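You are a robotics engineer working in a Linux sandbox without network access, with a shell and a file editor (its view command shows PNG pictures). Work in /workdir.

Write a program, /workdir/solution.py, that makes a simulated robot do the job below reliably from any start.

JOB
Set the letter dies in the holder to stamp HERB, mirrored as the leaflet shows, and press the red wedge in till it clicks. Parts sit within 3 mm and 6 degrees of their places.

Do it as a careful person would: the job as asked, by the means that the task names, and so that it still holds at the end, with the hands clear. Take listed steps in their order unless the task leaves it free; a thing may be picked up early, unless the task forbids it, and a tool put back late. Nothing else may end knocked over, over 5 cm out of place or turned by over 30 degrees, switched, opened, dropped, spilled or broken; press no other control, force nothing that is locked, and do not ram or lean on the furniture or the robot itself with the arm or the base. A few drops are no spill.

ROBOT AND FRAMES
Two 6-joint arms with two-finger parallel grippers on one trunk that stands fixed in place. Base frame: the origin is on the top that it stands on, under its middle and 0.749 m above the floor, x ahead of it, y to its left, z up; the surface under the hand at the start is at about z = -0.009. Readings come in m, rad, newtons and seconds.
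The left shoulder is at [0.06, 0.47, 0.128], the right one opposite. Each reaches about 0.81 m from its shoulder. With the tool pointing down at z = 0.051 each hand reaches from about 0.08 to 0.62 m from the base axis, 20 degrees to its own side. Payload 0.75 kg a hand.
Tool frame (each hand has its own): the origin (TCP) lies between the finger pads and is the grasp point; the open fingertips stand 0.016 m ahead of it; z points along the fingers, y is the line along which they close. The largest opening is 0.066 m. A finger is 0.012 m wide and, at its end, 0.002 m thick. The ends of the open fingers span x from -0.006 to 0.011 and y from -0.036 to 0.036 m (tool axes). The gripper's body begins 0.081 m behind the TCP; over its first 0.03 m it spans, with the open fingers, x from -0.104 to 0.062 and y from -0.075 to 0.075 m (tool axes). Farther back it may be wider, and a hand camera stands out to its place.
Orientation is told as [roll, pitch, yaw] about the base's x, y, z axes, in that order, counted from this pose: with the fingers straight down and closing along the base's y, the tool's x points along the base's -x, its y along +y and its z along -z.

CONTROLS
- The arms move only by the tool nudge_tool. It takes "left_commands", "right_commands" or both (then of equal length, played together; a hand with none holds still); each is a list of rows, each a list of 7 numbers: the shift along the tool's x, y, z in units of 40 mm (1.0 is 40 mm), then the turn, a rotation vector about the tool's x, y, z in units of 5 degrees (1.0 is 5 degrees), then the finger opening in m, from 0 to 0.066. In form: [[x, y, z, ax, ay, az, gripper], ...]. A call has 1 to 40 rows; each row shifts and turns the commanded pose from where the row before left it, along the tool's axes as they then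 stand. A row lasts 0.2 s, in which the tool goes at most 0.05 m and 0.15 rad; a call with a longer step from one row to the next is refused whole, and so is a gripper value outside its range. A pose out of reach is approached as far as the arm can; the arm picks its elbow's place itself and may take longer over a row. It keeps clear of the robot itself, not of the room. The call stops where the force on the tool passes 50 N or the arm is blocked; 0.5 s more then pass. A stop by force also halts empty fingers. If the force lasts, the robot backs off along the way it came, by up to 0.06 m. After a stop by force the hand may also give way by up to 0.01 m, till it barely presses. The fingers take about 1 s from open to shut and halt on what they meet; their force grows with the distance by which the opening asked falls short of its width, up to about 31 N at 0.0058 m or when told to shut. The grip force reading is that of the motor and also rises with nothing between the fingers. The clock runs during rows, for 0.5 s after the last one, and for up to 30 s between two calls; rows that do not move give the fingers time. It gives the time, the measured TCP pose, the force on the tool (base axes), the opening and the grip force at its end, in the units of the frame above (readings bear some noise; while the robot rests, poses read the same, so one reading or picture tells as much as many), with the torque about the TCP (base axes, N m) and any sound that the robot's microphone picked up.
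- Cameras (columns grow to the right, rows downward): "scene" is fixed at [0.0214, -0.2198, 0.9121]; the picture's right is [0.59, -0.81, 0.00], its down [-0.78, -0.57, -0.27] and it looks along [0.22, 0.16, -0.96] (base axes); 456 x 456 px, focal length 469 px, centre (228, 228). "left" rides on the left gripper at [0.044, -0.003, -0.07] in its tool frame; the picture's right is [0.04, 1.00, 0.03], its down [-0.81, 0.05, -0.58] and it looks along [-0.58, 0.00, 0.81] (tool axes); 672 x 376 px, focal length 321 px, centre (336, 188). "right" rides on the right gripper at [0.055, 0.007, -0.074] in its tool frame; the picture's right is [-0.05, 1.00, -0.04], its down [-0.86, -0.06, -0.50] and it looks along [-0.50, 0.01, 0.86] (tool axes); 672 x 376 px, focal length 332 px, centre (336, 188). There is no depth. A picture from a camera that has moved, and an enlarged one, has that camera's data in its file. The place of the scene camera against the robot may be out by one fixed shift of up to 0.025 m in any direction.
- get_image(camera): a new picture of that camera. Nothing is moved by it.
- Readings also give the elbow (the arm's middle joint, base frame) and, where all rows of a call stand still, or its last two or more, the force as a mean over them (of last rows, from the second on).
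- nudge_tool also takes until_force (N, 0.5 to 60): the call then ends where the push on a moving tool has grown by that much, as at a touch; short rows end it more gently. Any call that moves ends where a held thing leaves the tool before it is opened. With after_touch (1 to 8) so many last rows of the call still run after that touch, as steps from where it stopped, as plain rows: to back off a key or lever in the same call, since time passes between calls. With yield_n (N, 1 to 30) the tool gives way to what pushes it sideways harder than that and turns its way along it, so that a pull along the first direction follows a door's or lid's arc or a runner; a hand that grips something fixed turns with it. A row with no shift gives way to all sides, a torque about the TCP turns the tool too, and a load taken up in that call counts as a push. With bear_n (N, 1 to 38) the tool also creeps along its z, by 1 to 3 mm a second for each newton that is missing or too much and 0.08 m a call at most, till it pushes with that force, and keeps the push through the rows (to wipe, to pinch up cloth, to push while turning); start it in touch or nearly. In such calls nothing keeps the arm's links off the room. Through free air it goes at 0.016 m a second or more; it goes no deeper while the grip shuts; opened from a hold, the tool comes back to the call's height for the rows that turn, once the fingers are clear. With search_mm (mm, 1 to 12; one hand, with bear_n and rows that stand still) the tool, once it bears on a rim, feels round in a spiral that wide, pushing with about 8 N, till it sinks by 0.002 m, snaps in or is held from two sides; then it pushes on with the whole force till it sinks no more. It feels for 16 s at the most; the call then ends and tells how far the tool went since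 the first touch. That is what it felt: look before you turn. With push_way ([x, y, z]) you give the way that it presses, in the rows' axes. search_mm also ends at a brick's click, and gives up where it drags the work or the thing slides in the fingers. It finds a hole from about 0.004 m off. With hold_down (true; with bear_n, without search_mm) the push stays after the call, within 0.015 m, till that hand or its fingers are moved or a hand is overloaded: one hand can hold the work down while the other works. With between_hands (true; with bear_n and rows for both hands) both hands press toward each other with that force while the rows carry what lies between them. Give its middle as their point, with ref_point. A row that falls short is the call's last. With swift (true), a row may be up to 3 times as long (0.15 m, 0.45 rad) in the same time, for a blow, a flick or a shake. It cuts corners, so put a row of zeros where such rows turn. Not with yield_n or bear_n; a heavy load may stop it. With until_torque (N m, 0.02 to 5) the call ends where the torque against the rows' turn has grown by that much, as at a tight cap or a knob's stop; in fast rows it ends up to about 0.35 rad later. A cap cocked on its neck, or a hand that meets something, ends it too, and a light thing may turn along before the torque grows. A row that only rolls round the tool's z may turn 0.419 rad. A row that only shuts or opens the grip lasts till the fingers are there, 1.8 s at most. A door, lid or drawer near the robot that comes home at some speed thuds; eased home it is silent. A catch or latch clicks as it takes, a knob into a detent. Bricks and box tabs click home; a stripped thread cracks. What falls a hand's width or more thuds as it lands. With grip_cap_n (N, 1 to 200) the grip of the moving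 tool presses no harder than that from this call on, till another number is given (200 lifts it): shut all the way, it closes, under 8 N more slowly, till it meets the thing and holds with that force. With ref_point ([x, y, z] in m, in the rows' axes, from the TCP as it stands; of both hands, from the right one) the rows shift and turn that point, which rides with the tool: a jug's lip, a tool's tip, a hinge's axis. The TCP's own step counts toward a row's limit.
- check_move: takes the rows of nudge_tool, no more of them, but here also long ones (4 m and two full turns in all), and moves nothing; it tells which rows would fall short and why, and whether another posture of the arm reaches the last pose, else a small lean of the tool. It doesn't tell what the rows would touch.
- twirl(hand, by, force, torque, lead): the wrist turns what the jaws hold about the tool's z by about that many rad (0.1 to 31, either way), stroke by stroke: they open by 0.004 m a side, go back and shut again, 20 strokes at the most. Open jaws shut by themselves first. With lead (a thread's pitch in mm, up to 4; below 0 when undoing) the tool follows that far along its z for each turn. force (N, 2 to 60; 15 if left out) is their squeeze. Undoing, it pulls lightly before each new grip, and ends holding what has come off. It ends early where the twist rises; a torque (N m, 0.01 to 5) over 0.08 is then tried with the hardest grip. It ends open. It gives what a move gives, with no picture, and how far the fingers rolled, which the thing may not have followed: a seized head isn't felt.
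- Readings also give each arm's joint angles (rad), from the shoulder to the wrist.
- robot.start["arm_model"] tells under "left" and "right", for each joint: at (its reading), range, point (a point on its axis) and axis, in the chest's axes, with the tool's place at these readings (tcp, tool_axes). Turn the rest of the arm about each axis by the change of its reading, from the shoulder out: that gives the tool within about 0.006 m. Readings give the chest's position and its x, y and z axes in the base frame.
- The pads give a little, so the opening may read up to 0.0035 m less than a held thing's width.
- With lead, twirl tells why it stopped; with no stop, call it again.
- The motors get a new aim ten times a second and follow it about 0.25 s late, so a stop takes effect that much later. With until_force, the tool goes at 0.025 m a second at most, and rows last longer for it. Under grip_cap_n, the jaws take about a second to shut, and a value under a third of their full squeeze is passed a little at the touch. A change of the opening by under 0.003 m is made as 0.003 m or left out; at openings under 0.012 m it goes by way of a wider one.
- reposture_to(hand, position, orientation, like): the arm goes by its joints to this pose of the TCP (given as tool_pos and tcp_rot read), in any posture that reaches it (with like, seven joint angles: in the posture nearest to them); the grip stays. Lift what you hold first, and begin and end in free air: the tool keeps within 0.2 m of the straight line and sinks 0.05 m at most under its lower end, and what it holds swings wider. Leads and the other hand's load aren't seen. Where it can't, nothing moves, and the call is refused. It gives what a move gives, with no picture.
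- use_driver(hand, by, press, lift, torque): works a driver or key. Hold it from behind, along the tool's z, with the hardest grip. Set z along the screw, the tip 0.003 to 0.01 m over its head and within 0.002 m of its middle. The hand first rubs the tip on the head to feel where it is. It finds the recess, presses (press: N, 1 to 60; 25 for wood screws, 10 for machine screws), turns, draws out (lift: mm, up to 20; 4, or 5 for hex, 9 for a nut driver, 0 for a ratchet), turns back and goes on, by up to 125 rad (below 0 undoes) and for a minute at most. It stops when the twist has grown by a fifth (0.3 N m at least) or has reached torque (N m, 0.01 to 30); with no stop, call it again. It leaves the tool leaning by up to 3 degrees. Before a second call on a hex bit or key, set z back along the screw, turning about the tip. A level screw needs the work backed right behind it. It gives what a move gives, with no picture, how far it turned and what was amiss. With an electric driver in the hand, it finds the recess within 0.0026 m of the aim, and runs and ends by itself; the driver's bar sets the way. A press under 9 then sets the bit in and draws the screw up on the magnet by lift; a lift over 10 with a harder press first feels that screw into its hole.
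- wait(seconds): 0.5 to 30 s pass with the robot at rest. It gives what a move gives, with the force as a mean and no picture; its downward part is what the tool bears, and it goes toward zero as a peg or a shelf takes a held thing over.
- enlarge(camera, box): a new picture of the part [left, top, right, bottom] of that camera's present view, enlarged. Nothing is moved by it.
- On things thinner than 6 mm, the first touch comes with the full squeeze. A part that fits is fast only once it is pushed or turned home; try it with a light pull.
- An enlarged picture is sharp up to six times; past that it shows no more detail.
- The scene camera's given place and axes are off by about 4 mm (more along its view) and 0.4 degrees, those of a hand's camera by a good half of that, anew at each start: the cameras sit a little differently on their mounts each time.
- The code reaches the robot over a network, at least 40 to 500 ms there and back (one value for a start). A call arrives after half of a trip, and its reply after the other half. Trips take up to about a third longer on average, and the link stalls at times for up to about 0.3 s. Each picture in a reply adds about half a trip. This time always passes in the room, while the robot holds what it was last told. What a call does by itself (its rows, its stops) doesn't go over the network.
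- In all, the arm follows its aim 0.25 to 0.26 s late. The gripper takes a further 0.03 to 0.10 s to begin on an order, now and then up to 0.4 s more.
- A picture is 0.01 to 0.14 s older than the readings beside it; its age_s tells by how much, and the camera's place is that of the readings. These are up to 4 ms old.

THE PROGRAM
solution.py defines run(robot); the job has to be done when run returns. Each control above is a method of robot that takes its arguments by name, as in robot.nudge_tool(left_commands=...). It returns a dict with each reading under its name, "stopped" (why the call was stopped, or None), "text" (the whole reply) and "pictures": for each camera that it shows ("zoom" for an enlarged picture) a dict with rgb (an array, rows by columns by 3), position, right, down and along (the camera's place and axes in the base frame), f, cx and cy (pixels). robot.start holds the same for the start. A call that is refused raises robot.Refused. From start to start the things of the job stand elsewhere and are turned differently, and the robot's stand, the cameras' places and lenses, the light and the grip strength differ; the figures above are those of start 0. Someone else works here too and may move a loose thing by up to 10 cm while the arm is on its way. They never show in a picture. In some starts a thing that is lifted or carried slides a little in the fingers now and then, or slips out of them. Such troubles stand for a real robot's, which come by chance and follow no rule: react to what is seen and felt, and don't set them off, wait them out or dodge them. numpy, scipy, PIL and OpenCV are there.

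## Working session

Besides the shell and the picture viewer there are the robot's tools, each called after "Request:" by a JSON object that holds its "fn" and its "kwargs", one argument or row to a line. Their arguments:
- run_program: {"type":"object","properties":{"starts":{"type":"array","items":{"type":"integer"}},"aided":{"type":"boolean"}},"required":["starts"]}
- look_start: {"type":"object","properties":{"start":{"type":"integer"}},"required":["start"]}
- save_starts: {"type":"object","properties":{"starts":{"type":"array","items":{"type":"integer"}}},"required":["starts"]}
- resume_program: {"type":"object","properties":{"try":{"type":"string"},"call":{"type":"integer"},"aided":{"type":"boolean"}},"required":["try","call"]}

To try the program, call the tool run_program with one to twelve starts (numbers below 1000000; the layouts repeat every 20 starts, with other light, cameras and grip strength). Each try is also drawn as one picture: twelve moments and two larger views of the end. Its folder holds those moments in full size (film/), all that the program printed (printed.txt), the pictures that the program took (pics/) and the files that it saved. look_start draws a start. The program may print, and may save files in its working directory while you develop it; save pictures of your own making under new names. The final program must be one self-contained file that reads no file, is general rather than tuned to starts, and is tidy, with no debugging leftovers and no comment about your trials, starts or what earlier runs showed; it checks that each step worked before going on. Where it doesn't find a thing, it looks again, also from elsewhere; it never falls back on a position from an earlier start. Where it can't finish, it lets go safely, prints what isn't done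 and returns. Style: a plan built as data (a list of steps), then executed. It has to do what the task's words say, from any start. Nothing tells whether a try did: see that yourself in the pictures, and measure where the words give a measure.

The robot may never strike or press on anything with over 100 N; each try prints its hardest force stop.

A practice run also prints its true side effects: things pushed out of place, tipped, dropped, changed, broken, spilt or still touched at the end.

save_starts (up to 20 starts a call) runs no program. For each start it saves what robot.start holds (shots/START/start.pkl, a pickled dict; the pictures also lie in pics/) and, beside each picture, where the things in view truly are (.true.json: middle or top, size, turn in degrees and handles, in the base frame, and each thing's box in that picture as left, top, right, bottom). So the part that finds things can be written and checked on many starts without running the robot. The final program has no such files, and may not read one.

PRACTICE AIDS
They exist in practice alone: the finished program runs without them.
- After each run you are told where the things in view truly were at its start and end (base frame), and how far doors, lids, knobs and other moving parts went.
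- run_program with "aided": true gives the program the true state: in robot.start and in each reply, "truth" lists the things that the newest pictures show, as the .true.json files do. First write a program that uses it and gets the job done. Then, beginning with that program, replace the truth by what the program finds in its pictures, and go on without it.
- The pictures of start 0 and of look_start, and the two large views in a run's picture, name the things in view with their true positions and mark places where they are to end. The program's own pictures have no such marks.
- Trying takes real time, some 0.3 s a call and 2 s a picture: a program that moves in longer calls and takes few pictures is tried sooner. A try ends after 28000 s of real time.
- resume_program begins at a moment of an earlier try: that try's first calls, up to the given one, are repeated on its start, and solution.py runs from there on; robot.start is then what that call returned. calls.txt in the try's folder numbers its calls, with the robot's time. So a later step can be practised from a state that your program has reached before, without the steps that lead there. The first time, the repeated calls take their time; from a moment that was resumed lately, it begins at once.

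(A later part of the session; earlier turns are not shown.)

Request:
{"fn": "run_program", "kwargs": {
  "starts": [1],
  "aided": true
}}

```text
start 1: the program ran to its end; ended at 1 s after 7 calls; force stops 0; side effects: none; picture: runs/003_start1/film.png
truly, at the start (base frame, m): letter b die middle [0.282, 0.154, 0.006], turned -93.0 degrees; letter r die middle [0.459, -0.047, 0.006], turned 162.0 degrees; letter e die middle [0.379, -0.171, 0.006], turned -81.0 degrees; letter h die middle [0.168, 0.001, 0.006], turned -169.0 degrees; locking wedge middle [0.414, 0.084, -0.001], turned -132.0 degrees; letter a die middle [0.339, 0.191, 0.007], turned -56.0 degrees; letter s die middle [0.373, 0.256, 0.006], turned 117.0 degrees; die holder middle [0.332, -0.02, 0.005], turned -105.0 degrees; letter l die middle [0.311, -0.249, 0.006], turned -108.0 degrees; herb soap bar middle [0.454, 0.298, 0.01], turned -106.0 degrees; leaflet middle [0.639, -0.077, 0.128], turned -90.0 degrees
truly, at the end (base frame, m): letter b die middle [0.282, 0.154, 0.006], turned -93.0 degrees; letter r die middle [0.459, -0.047, 0.006], turned 162.0 degrees; letter e die middle [0.379, -0.171, 0.006], turned -81.0 degrees; letter h die middle [0.168, 0.001, 0.006], turned -169.0 degrees; locking wedge middle [0.414, 0.084, -0.001], turned -132.0 degrees; letter a die middle [0.339, 0.191, 0.007], turned -56.0 degrees; letter s die middle [0.373, 0.256, 0.006], turned 117.0 degrees; die holder middle [0.332, -0.02, 0.005], turned -105.0 degrees; letter l die middle [0.311, -0.249, 0.006], turned -108.0 degrees; herb soap bar middle [0.454, 0.298, 0.01], turned -106.0 degrees; leaflet middle [0.639, -0.077, 0.128], turned -90.0 degrees
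1.82 times; it has an f, cx and cy of its own {'position': array([0.0589, 0.1365, 0.9587]), 'right': array([-0.5769, -0.8168,  0.    ]), 'down': array([-0.775 ,  0.5474, -0.3157]), 'along': array([ 0.2579, -0.1821, -0.9489]), 'f': 900.5, 'cx': 379.4, 'cy': 415.9, 'age_s': 0.045, 'rgb': (456, 456, 3)}
4.56 times; it has an f, cx and cy of its own {'position': array([0.0589, 0.1365, 0.9587]), 'right': array([-0.5769, -0.8168,  0.    ]), 'down': array([-0.775 ,  0.5474, -0.3157]), 'along': array([ 0.2579, -0.1821, -0.9489]), 'f': 2251.3, 'cx': 902.9, 'cy': 766.1, 'age_s': 0.019, 'rgb': (456, 456, 3)}
4.56 times; it has an f, cx and cy of its own {'position': array([0.0589, 0.1365, 0.9587]), 'right': array([-0.5769, -0.8168,  0.    ]), 'down': array([-0.775 ,  0.5474, -0.3157]), 'along': array([ 0.2579, -0.1821, -0.9489]), 'f': 2251.3, 'cx': 538.1, 'cy': 948.5, 'age_s': 0.046, 'rgb': (456, 456, 3)}
4.56 times; it has an f, cx and cy of its own {'position': array([0.0589, 0.1365, 0.9587]), 'right': array([-0.5769, -0.8168,  0.    ]), 'down': array([-0.775 ,  0.5474, -0.3157]), 'along': array([ 0.2579, -0.1821, -0.9489]), 'f': 2251.3, 'cx': 264.5, 'cy': 1039.7, 'age_s': 0.03, 'rgb': (456, 456, 3)}
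4.56 times; it has an f, cx and cy of its own {'position': array([0.0589, 0.1365, 0.9587]), 'right': array([-0.5769, -0.8168,  0.    ]), 'down': array([-0.775 ,  0.5474, -0.3157]), 'along': array([ 0.2579, -0.1821, -0.9489]), 'f': 2251.3, 'cx': 629.3, 'cy': 583.7, 'age_s': 0.024, 'rgb': (456, 456, 3)}
5.07 times; it has an f, cx and cy of its own {'position': array([0.0589, 0.1365, 0.9587]), 'right': array([-0.5769, -0.8168,  0.    ]), 'down': array([-0.775 ,  0.5474, -0.3157]), 'along': array([ 0.2579, -0.1821, -0.9489]), 'f': 2501.4, 'cx': 268.5, 'cy': 192.5, 'age_s': 0.041, 'rgb': (456, 456, 3)}
11.40 times; it has an f, cx and cy of its own {'position': array([0.0589, 0.1365, 0.9587]), 'right': array([-0.5769, -0.8168,  0.    ]), 'down': array([-0.775 ,  0.5474, -0.3157]), 'along': array([ 0.2579, -0.1821, -0.9489]), 'f': 5628.2, 'cx': 1003.2, 'cy': 205.2, 'age_s': 0.038, 'rgb': (456, 456, 3)}
```

```bash
cd /workdir && ls -R runs/003_start1; cat runs/003_start1/calls.txt; cat > mont.py <<'E'
import sys,numpy as np
from PIL import Image
def mont(files,out,cols=3,scale=1.0):
    ims=[Image.open(f).convert('RGB') if isinstance(f,str) else Image.fromarray(f) for f in files]
    ims=[i.resize((int(i.width*scale),int(i.height*scale)),Image.LANCZOS) for i in ims] if scale!=1 else ims
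    w=max(i.width for i in ims);h=max(i.height for i in ims)
    rows=(len(ims)+cols-1)//cols
    M=Image.new('RGB',(w*min(cols,len(ims)),h*rows))
    for k,i in enumerate(ims): M.paste(i,((k%cols)*w,(k//cols)*h))
    M.save(out)
if __name__=='__main__':
    mont(sys.argv[4:],sys.argv[1],int(sys.argv[2]),float(sys.argv[3]))
E
python3 mont.py pics/a.png 3 1 $(ls runs/003_start1/pics/*zoom*.png | grep -v 007)
```

```text
runs/003_start1:
calls.txt
film
film.png
pics
printed.txt
solution.py

runs/003_start1/film:
00_0s.png
01_0s.png
02_0s.png
03_0s.png
04_0s.png
05_0s.png
06_1s.png
07_1s.png
08_1s.png
09_1s.png
10_1s.png
11_1s.png

runs/003_start1/pics:
000_left.json
000_left.png
000_right.json
000_right.png
000_scene.json
000_scene.png
001_zoom.json
001_zoom.png
002_zoom.json
002_zoom.png
003_zoom.json
003_zoom.png
004_zoom.json
004_zoom.png
005_zoom.json
005_zoom.png
006_zoom.json
006_zoom.png
007_zoom.json
007_zoom.png
1 0.1 s enlarge
2 0.2 s enlarge
3 0.4 s enlarge
4 0.5 s enlarge
5 0.7 s enlarge
6 0.8 s enlarge
7 1.0 s enlarge
```

View /workdir/pics/a.png

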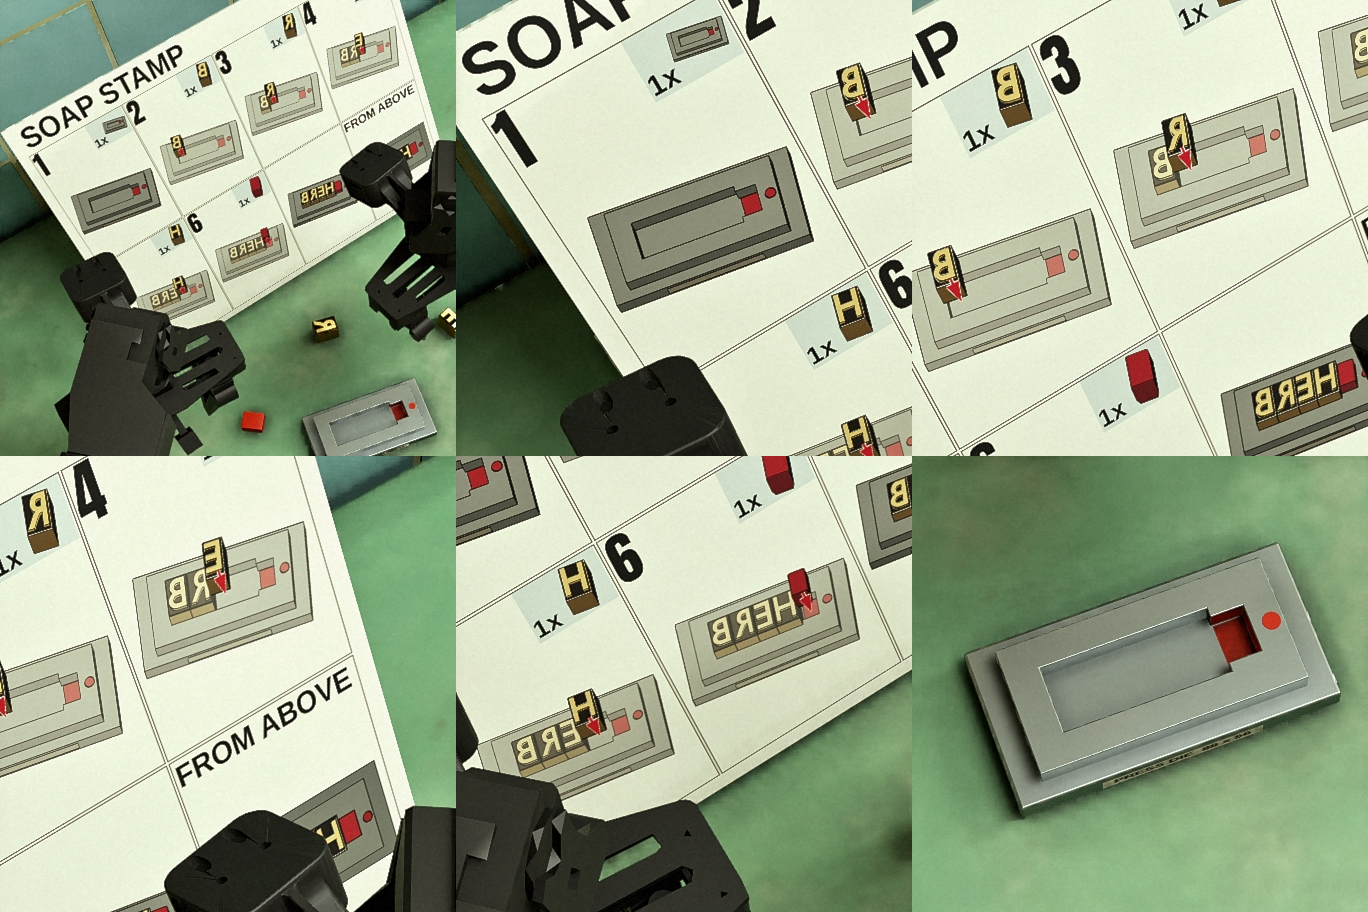

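View /workdir/runs/003_start1/pics/007_zoom.png

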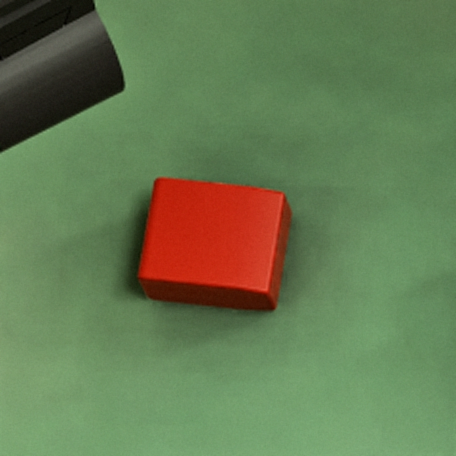

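View /workdir/runs/003_start1/film.png

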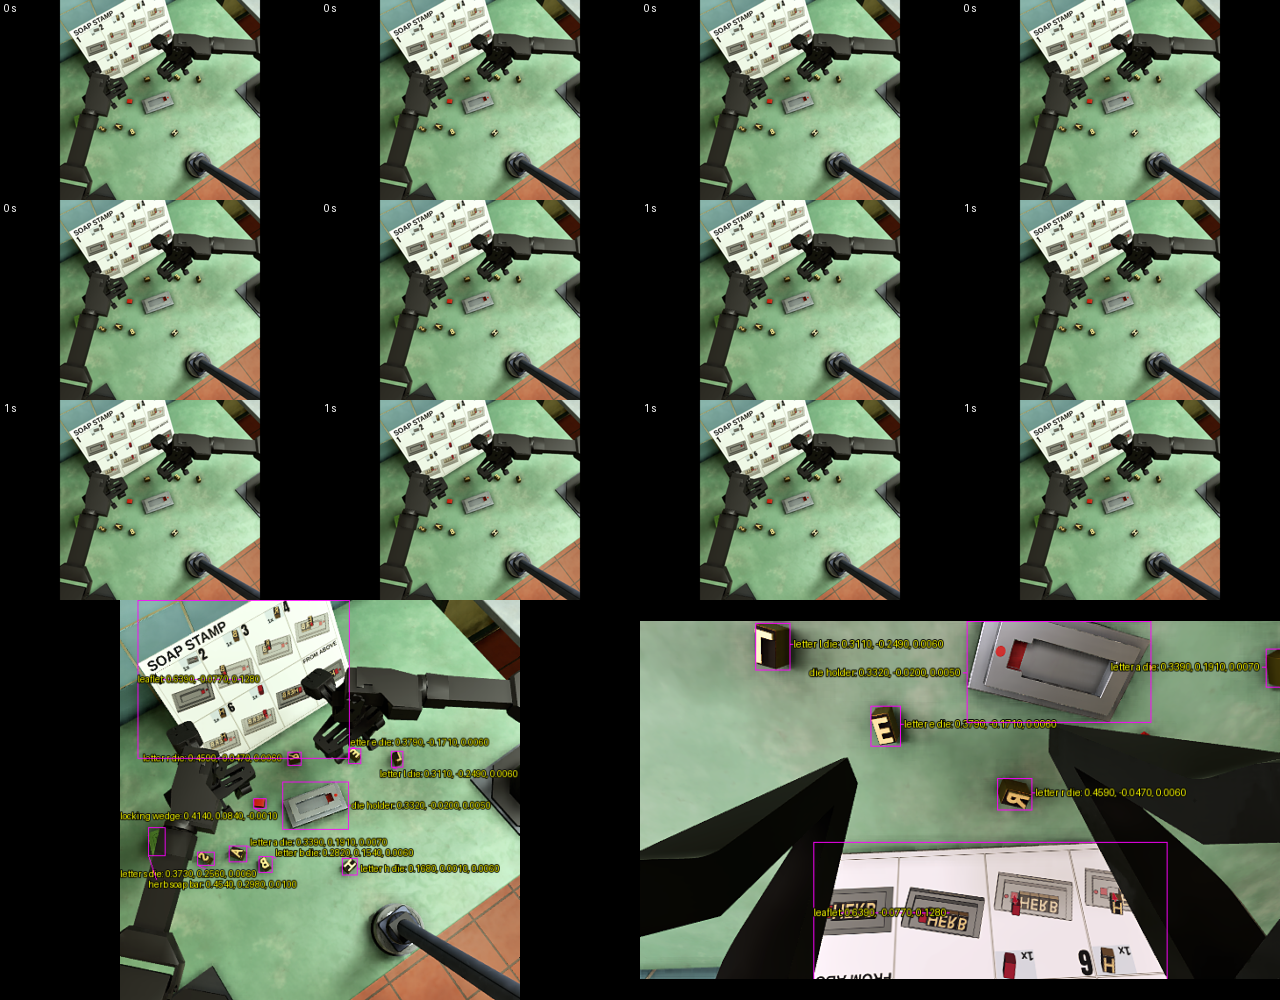

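```bash
cd /workdir && python3 -c "
import json,pickle,numpy as np
from scipy.spatial.transform import Rotation as Ro
np.set_printoptions(precision=3,suppress=True,linewidth=200)
R0=np.diag([-1.,1,-1])
for i in range(20):
    d=pickle.load(open(f'shots/{i}/start.pkl','rb')); P=d['pictures']
    o=[]
    for h in ['left','right']:
        R=Ro.from_euler('xyz',d[h+'_tcp_rot']).as_matrix()@R0
        p=P[h]
        o+=[R.T@(p['position']-d[h+'_tool_pos']),R.T@p['along'],p['rgb'].shape[:2]]
    print(i,*o)
"
cat > solution.py <<'E'
import numpy as np, pickle
from scipy.spatial.transform import Rotation as Ro
np.set_printoptions(precision=4,suppress=True,linewidth=200)
R0=np.diag([-1.,1,-1])
def pose(r,h): return np.array(r[h+'_tool_pos']),Ro.from_euler('xyz',r[h+'_tcp_rot']).as_matrix()@R0
def run(robot):
    h='right'
    r=robot.start
    print(r['truth'])
    def go(rows,tag,**k):
        r=robot.nudge_tool(**{h+'_commands':rows},**k)
        print(tag,r['time_s'],np.array(r[h+'_tool_pos'])*1000,r[h+'_tcp_rot'],r[h+'_ft_force'],r[h+'_joint angles'],r['stopped'],list(r['pictures']))
        return r
    z=[0,0,0,0,0,0,.066]
    r=go([z],'zero'); print(r['text']); print(r.keys())
    for i in range(3): go([z],'zero')
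    go([[0,0,.5,0,0,0,.066]]*4,'down80')
    for i in range(2): go([z],'zero')
    for ax in range(3):
        for s in (1,-1):
            for i in range(8):
                row=list(z);row[ax]=s*.025
                go([row],f'ax{ax} {s}mm')
    r=robot.check_move(right_commands=[[0,10,0,0,0,0,.066]]); print(r)
    r=robot.wait(seconds=1); print(r['text'])
    r=robot.get_image(camera='right'); print(r['text'],r.keys())
E
```

```text
0 [ 0.042 -0.003 -0.071] [-0.584 -0.001  0.812] (376, 672) [ 0.055  0.007 -0.074] [-0.503  0.008  0.864] (376, 672)
1 [ 0.047 -0.008 -0.073] [-0.643  0.024  0.766] (376, 672) [ 0.046  0.005 -0.075] [-0.569 -0.032  0.822] (376, 672)
2 [ 0.048  0.001 -0.073] [-0.582 -0.008  0.813] (376, 672) [ 0.049 -0.002 -0.074] [-0.521 -0.086  0.849] (376, 672)
3 [ 0.053 -0.008 -0.073] [-0.56   0.027  0.828] (376, 672) [ 0.049  0.008 -0.074] [-0.602 -0.01   0.798] (376, 672)
4 [ 0.047 -0.006 -0.072] [-0.594  0.082  0.8  ] (376, 672) [ 0.051  0.    -0.072] [-0.59  -0.056  0.806] (376, 672)
5 [ 0.051 -0.004 -0.071] [-0.622  0.03   0.782] (376, 672) [ 0.051 -0.002 -0.076] [-0.53  -0.057  0.846] (376, 672)
6 [ 0.044 -0.008 -0.073] [-0.615 -0.008  0.789] (376, 672) [ 0.046 -0.003 -0.073] [-0.537 -0.098  0.838] (376, 672)
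7 [ 0.048 -0.004 -0.076] [-0.522  0.037  0.852] (376, 672) [ 0.044  0.001 -0.07 ] [-0.631  0.014  0.775] (376, 672)
8 [ 0.047 -0.003 -0.074] [-0.631  0.003  0.776] (376, 672) [ 0.052  0.007 -0.073] [-0.638 -0.037  0.769] (376, 672)
9 [ 0.048 -0.004 -0.076] [-0.522  0.074  0.849] (376, 672) [ 0.05   0.004 -0.073] [-0.622 -0.071  0.78 ] (376, 672)
10 [ 0.047 -0.005 -0.071] [-0.572  0.054  0.818] (376, 672) [ 0.055  0.008 -0.075] [-0.626 -0.094  0.774] (376, 672)
11 [ 0.049 -0.005 -0.072] [-0.646  0.011  0.764] (376, 672) [ 0.052  0.001 -0.073] [-0.595 -0.069  0.801] (376, 672)
12 [ 0.043 -0.005 -0.072] [-0.59   0.059  0.805] (376, 672) [ 0.045  0.007 -0.071] [-0.585 -0.036  0.81 ] (376, 672)
13 [ 0.043 -0.002 -0.07 ] [-0.587  0.01   0.809] (376, 672) [ 0.052  0.006 -0.069] [-0.606 -0.051  0.794] (376, 672)
14 [ 0.051 -0.008 -0.073] [-0.622  0.1    0.777] (376, 672) [ 0.051 -0.001 -0.073] [-0.638  0.006  0.77 ] (376, 672)
15 [ 0.052 -0.005 -0.072] [-0.622  0.079  0.779] (376, 672) [ 0.048  0.003 -0.071] [-0.541 -0.071  0.838] (376, 672)
16 [ 0.042  0.004 -0.07 ] [-0.516  0.019  0.856] (376, 672) [ 0.049  0.006 -0.072] [-0.634 -0.106  0.766] (376, 672)
17 [ 0.044  0.003 -0.071] [-0.522  0.062  0.851] (376, 672) [ 0.046 -0.002 -0.071] [-0.553 -0.065  0.831] (376, 672)
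18 [ 0.052 -0.007 -0.075] [-0.6    0.003  0.8  ] (376, 672) [ 0.047  0.004 -0.071] [-0.51  -0.026  0.86 ] (376, 672)
19 [ 0.05   0.    -0.073] [-0.512 -0.008  0.859] (376, 672) [ 0.045  0.007 -0.073] [-0.619 -0.015  0.785] (376, 672)
```

Request:
{"fn": "run_program", "kwargs": {
  "starts": [1],
  "aided": true
}}

```text
start 1: the program ran to its end; ended at 47 s after 58 calls; force stops 0; side effects: none; picture: runs/004_start1/film.png
truly, at the start (base frame, m): letter b die middle [0.282, 0.154, 0.006], turned -93.0 degrees; letter r die middle [0.459, -0.047, 0.006], turned 162.0 degrees; letter e die middle [0.379, -0.171, 0.006], turned -81.0 degrees; letter h die middle [0.168, 0.001, 0.006], turned -169.0 degrees; locking wedge middle [0.414, 0.084, -0.001], turned -132.0 degrees; letter a die middle [0.339, 0.191, 0.007], turned -56.0 degrees; letter s die middle [0.373, 0.256, 0.006], turned 117.0 degrees; die holder middle [0.332, -0.02, 0.005], turned -105.0 degrees; letter l die middle [0.311, -0.249, 0.006], turned -108.0 degrees; herb soap bar middle [0.454, 0.298, 0.01], turned -106.0 degrees; leaflet middle [0.639, -0.077, 0.128], turned -90.0 degrees
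truly, at the end (base frame, m): letter b die middle [0.282, 0.154, 0.006], turned -93.0 degrees; letter r die middle [0.459, -0.047, 0.006], turned 162.0 degrees; letter e die middle [0.379, -0.171, 0.006], turned -81.0 degrees; letter h die middle [0.168, 0.001, 0.006], turned -169.0 degrees; locking wedge middle [0.414, 0.084, -0.001], turned -132.0 degrees; die holder middle [0.332, -0.02, 0.005], turned -105.0 degrees; letter l die middle [0.311, -0.249, 0.006], turned -108.0 degrees; letter a die middle [0.339, 0.191, 0.007], turned -56.0 degrees; letter s die middle [0.373, 0.256, 0.006], turned 117.0 degrees; herb soap bar middle [0.454, 0.298, 0.01], turned -106.0 degrees; leaflet middle [0.639, -0.077, 0.128], turned -90.0 degrees
se from here)', 'truth': [{'name': 'letter b die', 'centre': [0.282, 0.154, 0.006], 'size': [0.017, 0.028, 0.028], 'yaw': -93.0, 'tilt': 0, 'foot_top_z': [-0.008, 0.02]}, {'name': 'letter r die', 'centre': [0.459, -0.047, 0.006], 'size': [0.018, 0.028, 0.028], 'yaw': 162.0, 'tilt': 0, 'foot_top_z': [-0.008, 0.02]}, {'name': 'letter e die', 'centre': [0.379, -0.171, 0.006], 'size': [0.016, 0.028, 0.028], 'yaw': -81.0, 'tilt': 0, 'foot_top_z': [-0.008, 0.02]}, {'name': 'letter h die', 'centre': [0.168, 0.001, 0.006], 'size': [0.019, 0.028, 0.028], 'yaw': -169.0, 'tilt': 0, 'foot_top_z': [-0.008, 0.02]}, {'name': 'locking wedge', 'centre': [0.414, 0.084, -0.001], 'size': [0.014, 0.02, 0.024], 'yaw': -132.0, 'tilt': 90, 'foot_top_z': [-0.008, 0.006]}, {'name': 'die holder', 'centre': [0.332, -0.02, 0.005], 'size': [0.138, 0.071, 0.027], 'yaw': -105.0, 'tilt': 0, 'foot_top_z': [-0.008, 0.019]}, {'name': 'letter l die', 'centre': [0.311, -0.249, 0.006], 'size': [0.014, 0.028, 0.028], 'yaw': -108.0, 'tilt': 0, 'foot_top_z': [-0.008, 0.02]},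 {'name': 'letter a die', 'centre': [0.339, 0.191, 0.007], 'size': [0.022, 0.03, 0.03], 'yaw': -56.0, 'tilt': 0, 'foot_top_z': [-0.008, 0.022]}, {'name': 'letter s die', 'centre': [0.373, 0.256, 0.006], 'size': [0.016, 0.029, 0.029], 'yaw': 117.0, 'tilt': 0, 'foot_top_z': [-0.008, 0.021]}, {'name': 'herb soap bar', 'centre': [0.454, 0.298, 0.01], 'size': [0.087, 0.055, 0.036], 'yaw': -106.0, 'tilt': 0, 'foot_top_z': [-0.008, 0.028]}, {'name': 'leaflet', 'centre': [0.639, -0.077, 0.128], 'size': [0.431, 0.198, 0.273], 'yaw': -90.0, 'tilt': 0, 'foot_top_z': [-0.008, 0.265]}], 'pictures': {}}
time_s: 47.1
left_tool_pos: [0.3834, 0.1648, 0.2056]
left_tcp_rot: [0.015, 0.016, -0.005]
left_ft_force: [1.3, -1.3, 1.0]
left_mean force: [1.68, -1.31, 1.36]
left_ft_torque: [0.04, 0.08, -0.07]
left_grip_width: 0.066
left_grip_force: 0.1
left_joint angles: [0.757, 0.314, 0.0, 1.222, -0.002, 1.628, 0.75]
left_elbow: [0.169, 0.367, 0.395]
right_tool_pos: [0.3295, -0.1128, 0.1157]
right_tcp_rot: [-0.031, 0.027, -0.002]
right_ft_force: [0.4, 0.3, -4.2]
right_mean force: [-0.53, -0.37, -4.64]
right_ft_torque: [0.04, -0.13, -0.04]
right_grip_width: 0.066
right_grip_force: 0.1
right_joint angles: [0.923, 0.37, 0.0, 1.438, 0.002, 1.375, 0.923]
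right_elbow: [0.159, -0.339, 0.3858]
chest position: [0.0001, 0.0001, 0.1281]
chest axes: [[1.0, 0.0, 0.0], [0.0, 1.0, 0.0], [0.0, 0.0, 1.0]]
taken dict_keys(['stopped', 'text', 'taken', 'truth', 'pictures'])
```

```bash
cd /workdir && grep -E '^(zero|down|ax|dict_keys)' runs/004_start1/printed.txt | cut -c1-170; grep "^{'stopped" runs/004_start1/printed.txt | cut -c1-900; ls runs/004_start1/pics | wc -l
```

```text
zero 0.8 [ 332.9 -110.7  205.4] [-0.016, 0.014, -0.002] [0.1, 0.0, -0.1] [0.92, 0.339, 0.0, 1.185, 0.002, 1.639, 0.922] None []
dict_keys(['stopped', 'text', 'time_s', 'left_tool_pos', 'left_tcp_rot', 'left_ft_force', 'left_mean force', 'left_ft_torque', 'left_grip_width', 'left_grip_force', 'left
zero 1.6 [ 332.9 -110.7  205.4] [-0.016, 0.014, -0.002] [0.5, 0.0, -0.1] [0.92, 0.339, 0.0, 1.185, 0.002, 1.639, 0.922] None []
zero 2.4 [ 332.9 -110.7  205.4] [-0.016, 0.014, -0.002] [-0.3, 0.7, -0.5] [0.92, 0.339, 0.0, 1.185, 0.002, 1.639, 0.922] None []
zero 3.2 [ 332.9 -110.7  205.4] [-0.016, 0.014, -0.002] [-0.3, -0.7, -0.9] [0.92, 0.339, 0.0, 1.185, 0.002, 1.639, 0.922] None []
down80 4.6 [ 333.4 -109.7  131. ] [-0.003, 0.005, -0.002] [1.8, 0.2, 2.5] [0.922, 0.353, 0.0, 1.414, 0.002, 1.382, 0.922] None []
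zero 5.4 [ 333.4 -109.6  130.6] [-0.003, 0.005, -0.002] [2.0, 1.6, 3.2] [0.922, 0.353, 0.0, 1.415, 0.002, 1.381, 0.922] None []
zero 6.2 [ 333.4 -109.6  130.6] [-0.003, 0.005, -0.002] [1.3, 0.6, 3.8] [0.922, 0.353, 0.0, 1.415, 0.002, 1.381, 0.922] None []
ax0 1mm 7.0 [ 332.9 -110.3  129.4] [-0.007, 0.007, -0.002] [2.3, 1.9, 3.1] [0.922, 0.353, 0.0, 1.419, 0.002, 1.381, 0.922] None []
ax0 1mm 7.9 [ 332.4 -110.9  128. ] [-0.009, 0.009, -0.002] [2.4, 3.2, 3.8] [0.922, 0.353, 0.0, 1.424, 0.002, 1.379, 0.922] None []
ax0 1mm 8.7 [ 331.1 -111.4  126.1] [-0.012, 0.011, 0.0] [3.3, 4.8, 0.9] [0.923, 0.353, 0.0, 1.431, 0.002, 1.375, 0.922] None []
ax0 1mm 9.5 [ 330.1 -111.8  125.2] [-0.014, 0.014, -0.002] [4.9, 6.0, 1.0] [0.923, 0.353, 0.0, 1.435, 0.002, 1.375, 0.923] None []
ax0 1mm 10.3 [ 329.8 -111.8  125. ] [-0.014, 0.014, 0.0] [4.6, 4.8, 2.1] [0.925, 0.353, 0.0, 1.435, 0.002, 1.375, 0.923] None []
ax0 1mm 11.1 [ 328.4 -112.2  123.1] [-0.017, 0.016, -0.002] [5.4, 7.4, 1.9] [0.927, 0.353, 0.0, 1.44, 0.002, 1.372, 0.927] None []
ax0 1mm 11.9 [ 327.5 -111.6  123.2] [-0.017, 0.016, -0.002] [5.4, 7.9, 0.0] [0.929, 0.353, 0.0, 1.442, 0.002, 1.372, 0.929] None []
ax0 1mm 12.7 [ 326.4 -112.   121.7] [-0.021, 0.018, -0.002] [7.1, 8.7, 1.1] [0.93, 0.353, 0.0, 1.445, 0.002, 1.372, 0.93] None []
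ax0 -1mm 13.5 [ 326.4 -112.   121.7] [-0.021, 0.018, -0.002] [4.9, 5.2, -0.4] [0.93, 0.353, 0.0, 1.445, 0.002, 1.372, 0.93] None []
ax0 -1mm 14.3 [ 326.4 -112.   121.7] [-0.021, 0.018, -0.002] [4.2, 6.6, -0.5] [0.93, 0.353, 0.0, 1.445, 0.002, 1.372, 0.93] None []
ax0 -1mm 15.1 [ 326.4 -112.   121.7] [-0.021, 0.018, -0.002] [1.8, 1.9, -0.9] [0.93, 0.353, 0.0, 1.445, 0.002, 1.372, 0.93] None []
ax0 -1mm 15.9 [ 326.3 -112.1  121.7] [-0.021, 0.018, -0.002] [-2.2, -2.4, -2.4] [0.93, 0.353, 0.0, 1.445, 0.002, 1.372, 0.93] None []
ax0 -1mm 16.7 [ 326.4 -111.9  123.1] [-0.023, 0.019, -0.002] [-3.8, -3.6, -3.7] [0.93, 0.353, 0.0, 1.442, 0.002, 1.377, 0.93] None []
ax0 -1mm 17.5 [ 326.7 -112.6  122.8] [-0.023, 0.019, -0.002] [-3.5, -2.6, -2.2] [0.929, 0.353, 0.0, 1.442, 0.002, 1.377, 0.929] None []
ax0 -1mm 18.3 [ 327.9 -112.3  124.1] [-0.019, 0.018, -0.002] [-4.9, -6.3, -2.4] [0.927, 0.353, 0.0, 1.438, 0.002, 1.377, 0.929] None []
ax0 -1mm 19.3 [ 328.3 -112.6  124.1] [-0.019, 0.018, -0.002] [-5.0, -4.7, -1.7] [0.925, 0.353, 0.0, 1.438, 0.002, 1.377, 0.927] None []
ax1 1mm 20.1 [ 329.3 -111.6  125.5] [-0.016, 0.014, -0.002] [-5.9, -7.0, -2.4] [0.925, 0.353, 0.0, 1.433, 0.002, 1.379, 0.927] None []
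ax1 1mm 21.0 [ 330.  -110.9  126.4] [-0.014, 0.012, -0.002] [-6.5, -7.8, -2.2] [0.925, 0.354, 0.0, 1.428, 0.002, 1.381, 0.927] None []
ax1 1mm 21.8 [ 330.  -110.9  126.5] [-0.016, 0.014, -0.002] [-7.5, -9.4, -1.0] [0.925, 0.354, 0.0, 1.426, 0.002, 1.382, 0.927] None []
ax1 1mm 22.6 [ 330.8 -109.6  127.3] [-0.014, 0.012, -0.002] [-6.1, -7.6, -1.6] [0.925, 0.358, 0.0, 1.419, 0.002, 1.384, 0.927] None []
ax1 1mm 23.4 [ 331.6 -108.8  126.7] [-0.014, 0.012, -0.002] [-5.7, -9.3, -1.9] [0.925, 0.363, 0.0, 1.414, 0.002, 1.386, 0.927] None []
ax1 1mm 24.2 [ 331.6 -108.8  126.7] [-0.014, 0.012, -0.002] [-5.7, -8.5, -2.8] [0.925, 0.363, 0.0, 1.414, 0.002, 1.386, 0.927] None []
ax1 1mm 24.9 [ 332.3 -107.4  125.9] [-0.014, 0.014, -0.002] [-5.9, -8.8, -1.9] [0.925, 0.368, 0.0, 1.407, 0.002, 1.388, 0.927] None []
ax1 1mm 25.7 [ 333.3 -106.9  126.3] [-0.014, 0.014, -0.002] [-5.5, -9.0, -2.8] [0.925, 0.372, 0.0, 1.4, 0.002, 1.389, 0.927] None []
ax1 -1mm 26.7 [ 333.3 -106.9  126.4] [-0.014, 0.014, -0.002] [-3.3, -6.7, -1.9] [0.925, 0.372, 0.0, 1.4, 0.002, 1.389, 0.927] None []
ax1 -1mm 27.5 [ 333.3 -106.9  126.4] [-0.014, 0.014, -0.002] [-0.8, -1.3, -0.2] [0.925, 0.372, 0.0, 1.4, 0.002, 1.389, 0.927] None []
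ax1 -1mm 28.3 [ 333.4 -106.7  126.3] [-0.014, 0.012, -0.002] [2.9, 2.1, 2.2] [0.925, 0.372, 0.0, 1.4, 0.002, 1.389, 0.927] None []
ax1 -1mm 29.1 [ 333.3 -106.8  125.9] [-0.014, 0.012, -0.002] [4.3, 5.3, 1.8] [0.925, 0.372, 0.0, 1.401, 0.002, 1.388, 0.927] None []
ax1 -1mm 29.9 [ 332.5 -107.5  123.7] [-0.017, 0.016, -0.002] [5.4, 6.5, 1.1] [0.925, 0.372, 0.0, 1.408, 0.002, 1.384, 0.927] None []
ax1 -1mm 30.7 [ 332.3 -107.7  123.4] [-0.017, 0.016, -0.002] [5.4, 6.6, 1.3] [0.925, 0.372, 0.0, 1.41, 0.002, 1.384, 0.927] None []
ax1 -1mm 31.5 [ 331.5 -109.   121.8] [-0.021, 0.017, -0.002] [6.9, 9.4, 1.0] [0.925, 0.372, 0.0, 1.415, 0.002, 1.382, 0.927] None []
ax1 -1mm 32.3 [ 332.2 -109.6  120.9] [-0.021, 0.017, -0.002] [6.0, 8.9, 1.7] [0.923, 0.372, 0.0, 1.417, 0.002, 1.381, 0.925] None []
ax2 1mm 33.1 [ 331.7 -110.4  119.4] [-0.023, 0.02, -0.002] [6.6, 10.1, 0.9] [0.923, 0.372, 0.0, 1.424, 0.002, 1.377, 0.923] None []
ax2 1mm 33.9 [ 332.  -109.9  119.2] [-0.021, 0.018, -0.001] [5.2, 7.7, 0.1] [0.923, 0.37, 0.0, 1.426, 0.002, 1.372, 0.923] None []
ax2 1mm 34.7 [ 331.6 -110.   118.1] [-0.019, 0.018, -0.001] [6.2, 8.3, 0.7] [0.923, 0.37, 0.0, 1.429, 0.002, 1.368, 0.923] None []
ax2 1mm 35.6 [ 331.8 -110.2  117.1] [-0.019, 0.018, -0.001] [5.9, 8.7, -0.1] [0.923, 0.37, 0.0, 1.433, 0.002, 1.365, 0.923] None []
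ax2 1mm 36.4 [ 331.7 -110.2  117. ] [-0.019, 0.018, -0.001] [6.0, 8.1, 0.9] [0.923, 0.37, 0.0, 1.433, 0.002, 1.365, 0.923] None []
ax2 1mm 37.2 [ 331.2 -110.4  116.1] [-0.021, 0.018, -0.001] [6.1, 8.4, 0.5] [0.923, 0.37, 0.0, 1.436, 0.002, 1.361, 0.923] None []
ax2 1mm 38.0 [ 331.2 -110.4  116.1] [-0.021, 0.018, -0.001] [6.0, 9.0, 0.7] [0.923, 0.37, 0.0, 1.436, 0.002, 1.361, 0.923] None []
ax2 1mm 38.8 [ 331.4 -110.2  116. ] [-0.019, 0.016, -0.001] [4.1, 7.2, 0.1] [0.923, 0.37, 0.0, 1.436, 0.002, 1.36, 0.923] None []
ax2 -1mm 39.6 [ 331.4 -110.4  115.3] [-0.019, 0.018, -0.001] [5.9, 7.7, 1.2] [0.923, 0.37, 0.0, 1.44, 0.002, 1.358, 0.923] None []
ax2 -1mm 40.4 [ 331.3 -110.6  115.2] [-0.021, 0.018, -0.001] [5.3, 8.2, 0.4] [0.923, 0.37, 0.0, 1.44, 0.002, 1.358, 0.923] None []
ax2 -1mm 41.2 [ 330.8 -111.2  115.3] [-0.023, 0.019, -0.002] [3.3, 4.3, -1.3] [0.923, 0.37, 0.0, 1.44, 0.002, 1.361, 0.923] None []
ax2 -1mm 42.2 [ 330.4 -111.7  115.3] [-0.026, 0.021, -0.002] [0.9, 1.3, -3.4] [0.923, 0.37, 0.0, 1.44, 0.002, 1.365, 0.923] None []
ax2 -1mm 43.0 [ 330.5 -111.8  115.2] [-0.027, 0.023, -0.002] [2.5, 3.3, -3.7] [0.923, 0.37, 0.0, 1.44, 0.002, 1.367, 0.923] None []
ax2 -1mm 43.8 [ 330.5 -111.8  115.2] [-0.028, 0.023, -0.002] [2.0, 3.7, -2.8] [0.923, 0.37, 0.0, 1.44, 0.002, 1.367, 0.923] None []
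ax2 -1mm 44.6 [ 329.7 -112.6  115.2] [-0.031, 0.027, -0.002] [-0.1, -0.4, -5.3] [0.923, 0.37, 0.0, 1.44, 0.002, 1.372, 0.923] None []
ax2 -1mm 45.4 [ 329.5 -112.8  115.7] [-0.031, 0.027, -0.002] [-1.0, -0.1, -4.6] [0.923, 0.37, 0.0, 1.438, 0.002, 1.375, 0.923] None []
{'stopped': None, 'text': 'right hand would fall short: row 1 (row 1: the arm is stretched; short by 0.258 m and 0.0 rad; no clear posture reaches the last pose from here)', 'right hand would fall short': 'row 1 (row 1: the arm is stretched; short by 0.258 m and 0.0 rad; no clear posture reaches the last pose from here)', 'truth': [{'name': 'letter b die', 'centre': [0.282, 0.154, 0.006], 'size': [0.017, 0.028, 0.028], 'yaw': -93.0, 'tilt': 0, 'foot_top_z': [-0.008, 0.02]}, {'name': 'letter r die', 'centre': [0.459, -0.047, 0.006], 'size': [0.018, 0.028, 0.028], 'yaw': 162.0, 'tilt': 0, 'foot_top_z': [-0.008, 0.02]}, {'name': 'letter e die', 'centre': [0.379, -0.171, 0.006], 'size': [0.016, 0.028, 0.028], 'yaw': -81.0, 'tilt': 0, 'foot_top_z': [-0.008, 0.02]}, {'name': 'letter h die', 'centre': [0.168, 0.001, 0.006], 'size': [0.019, 0.028, 0.028], 'yaw': -169.0, 'tilt': 0, 'foot_top_z': 
8
```

```bash
mkdir -p /workdir/dev && cd /workdir && cat > dev/kin.py <<'E'
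import numpy as np, pickle
from scipy.spatial.transform import Rotation
np.set_printoptions(precision=4,suppress=True,linewidth=200)
DOWN = np.diag([-1.0, 1.0, -1.0])
def rot(v): return Rotation.from_rotvec(v).as_matrix()
def rotvec(R): return Rotation.from_matrix(R).as_rotvec()
def rx(a): return rot([a,0,0])
def ry(a): return rot([0,a,0])
def rz(a): return rot([0,0,a])
def frame(p=(0,0,0),R=np.eye(3)):
    T=np.eye(4);T[:3,:3]=R;T[:3,3]=p;return T
inv=np.linalg.inv
UPPER,BEND,FORE,HAND=np.hypot(.3,.05955),np.arctan2(.05955,.3),0.3,0.1997
class Kin:
    def __init__(s,side):
        s.side=side;s.sign=1 if side=='right' else -1
        s.sh=np.array([.06,-.47*s.sign,.128])
    def fk(s,q):
        A=rz(s.sign*q[0])
        e=s.sh+A@ry(q[1]+BEND)@[0,0,UPPER]
        B=A@ry(q[1]+q[2]);w=e+B@[0,0,FORE]
        R=B@rz(s.sign*q[3])@ry(q[4])@rz(s.sign*q[5])
        return frame(w+R[:,2]*HAND,R)
    def ik(s,T):
        w=T[:3,3]-T[:3,2]*HAND-s.sh
        h=np.arctan2(w[1],w[0]);d=np.linalg.norm(w)
        if d>UPPER+FORE-1e-4: return None
        up=np.arccos(w[2]/d)-np.arccos((UPPER**2+d*d-FORE**2)/(2*UPPER*d))
        fo=np.arccos(w[2]/d)+np.arccos((FORE**2+d*d-UPPER**2)/(2*FORE*d))
        M=(rz(h)@ry(fo)).T@T[:3,:3]
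        return np.array([s.sign*h,up-BEND,fo-up+BEND,s.sign*np.arctan2(M[1,2],M[0,2]),np.arccos(M[2,2]),s.sign*np.arctan2(M[2,1],-M[2,0])])
def readpose(r,h): return frame(r[h+'_tool_pos'],Rotation.from_euler('xyz',r[h+'_tcp_rot']).as_matrix()@DOWN)
class Arm(Kin):
    def __init__(s,robot,side):
        Kin.__init__(s,side);s.robot=robot;s.take(robot.start);s.cmd=s.T.copy();s.grip=.066
    def take(s,r):
        s.r=r;s.T=readpose(r,s.side);s.q=s.ik(s.T)
    def send(s,poses,**k):
        rows=[];c=s.cmd
        for T in poses:
            D=inv(c)@T;rows.append([*map(float,D[:3,3]/.04),*map(float,np.degrees(rotvec(D[:3,:3]))/5),s.grip]);c=T
        for i in range(0,len(rows),40):
            s.take(s.robot.nudge_tool(**{s.side+'_commands':rows[i:i+40]},**k))
            if s.r['stopped']: print('STOP',s.r['stopped'])
        s.cmd=c
    def moveq(s,q,n=None,still=0,**k):
        q0=s.ik(s.cmd)
        n=n or int(max(np.abs(q-q0)[:3].sum()/.07,np.abs(q-q0).sum()/.14))+1
        s.send([s.fk(q0+(q-q0)*min(i+1,n)/n) for i in range(n+still)],**k)
    def move(s,T,**k): s.moveq(s.ik(T),**k)
E
cat dev/kin.py > solution.py; cat >> solution.py <<'E'
def run(robot):
    tr={t['name']:t for t in robot.start['truth']}
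    a=Arm(robot,'right');l=Arm(robot,'left')
    l.move(frame([.3,.42,.25],DOWN))
    shots=[];log=[]
    def shot(tag,box=None):
        r=robot.get_image(camera=a.side) if box is None else robot.enlarge(camera=a.side,box=box)
        p=list(r['pictures'].values())[0];p.update(tag=tag,T=a.T,cmd=a.cmd,side=a.side,truth=r['truth']);shots.append(p);return p
    def zoom(tag,p,X,k):
        d=np.array(X)-p['position'];u=p['cx']+p['f']*(d@p['right'])/(d@p['along']);v=p['cy']+p['f']*(d@p['down'])/(d@p['along'])
        u=np.clip(u,336/k,672-336/k);v=np.clip(v,188/k,376-188/k)
        shot(tag,[u-336/k,v-188/k,u+336/k,v+188/k])
    H=tr['die holder'];c=np.array(H['centre']);y=np.radians(H['yaw'])
    for dy in (np.pi,np.pi/2,0):
        a.move(frame(c+[0,0,.06],rz(y+dy)@DOWN));p=shot('holder');zoom('holderz',p,c,1.7)
    a.move(frame(c+[0,0,.07],rz(y+np.pi)@DOWN))
    rng=np.random.default_rng(0);qb=a.ik(a.cmd)
    for i in range(60):
        q=a.ik(a.cmd)
        q=q+rng.normal(0,.01,6)-.15*(q-qb)
        a.moveq(q,n=1,still=i%3);log.append((q,a.q,a.r['right_ft_force'],a.r['right_ft_torque']))
        if i%5==0: shot('rand')
    E=tr['letter e die'];c=np.array(E['centre']);y=np.radians(E['yaw'])
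    for dy in (np.pi,np.pi/2+.4,0):
        a.move(frame(c+[0,0,.045],rz(y+dy)@DOWN));p=shot('e');zoom('ez',p,c,2.5)
    a.move(frame([.3,-.4,.2],DOWN))
    a=l
    W=tr['locking wedge'];c=np.array(W['centre']);y=np.radians(W['yaw'])
    a.move(frame([.33,.15,.15],DOWN))
    for dy in (np.pi,np.pi/2,0):
        a.move(frame(c+[0,0,.04],rz(y+dy)@DOWN));p=shot('w');zoom('wz',p,c,3)
    pickle.dump((shots,log),open('data.pkl','wb'))
E
```

```text
(no output)
```

Request:
{"fn": "run_program", "kwargs": {
  "starts": [1],
  "aided": true
}}

```text
start 1: the program ran to its end; ended at 117 s after 103 calls; force stops 0; side effects: none; picture: runs/005_start1/film.png
truly, at the start (base frame, m): letter b die middle [0.282, 0.154, 0.006], turned -93.0 degrees; letter r die middle [0.459, -0.047, 0.006], turned 162.0 degrees; letter e die middle [0.379, -0.171, 0.006], turned -81.0 degrees; letter h die middle [0.168, 0.001, 0.006], turned -169.0 degrees; locking wedge middle [0.414, 0.084, -0.001], turned -132.0 degrees; letter a die middle [0.339, 0.191, 0.007], turned -56.0 degrees; letter s die middle [0.373, 0.256, 0.006], turned 117.0 degrees; die holder middle [0.332, -0.02, 0.005], turned -105.0 degrees; letter l die middle [0.311, -0.249, 0.006], turned -108.0 degrees; herb soap bar middle [0.454, 0.298, 0.01], turned -106.0 degrees; leaflet middle [0.639, -0.077, 0.128], turned -90.0 degrees
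truly, at the end (base frame, m): letter b die middle [0.282, 0.154, 0.006], turned -93.0 degrees; letter r die middle [0.459, -0.047, 0.006], turned 162.0 degrees; letter e die middle [0.379, -0.171, 0.006], turned -81.0 degrees; letter h die middle [0.168, 0.001, 0.006], turned -169.0 degrees; locking wedge middle [0.44, -0.008, -0.001], turned -120.0 degrees; die holder middle [0.332, -0.02, 0.005], turned -105.0 degrees; letter a die middle [0.339, 0.191, 0.007], turned -56.0 degrees; herb soap bar middle [0.454, 0.298, 0.01], turned -106.0 degrees; letter l die middle [0.311, -0.249, 0.006], turned -108.0 degrees; leaflet middle [0.639, -0.077, 0.128], turned -90.0 degrees
```

```bash
cd /workdir && python3 -c "
import pickle
from mont import mont
shots,log=pickle.load(open('runs/005_start1/data.pkl','rb'))
mont([s['rgb'] for s in shots if s['tag'][0]=='h'],'pics/a.png',2)
mont([s['rgb'] for s in shots if s['tag'][0]=='e'],'pics/b.png',2)
"
```

```text
(no output)
```

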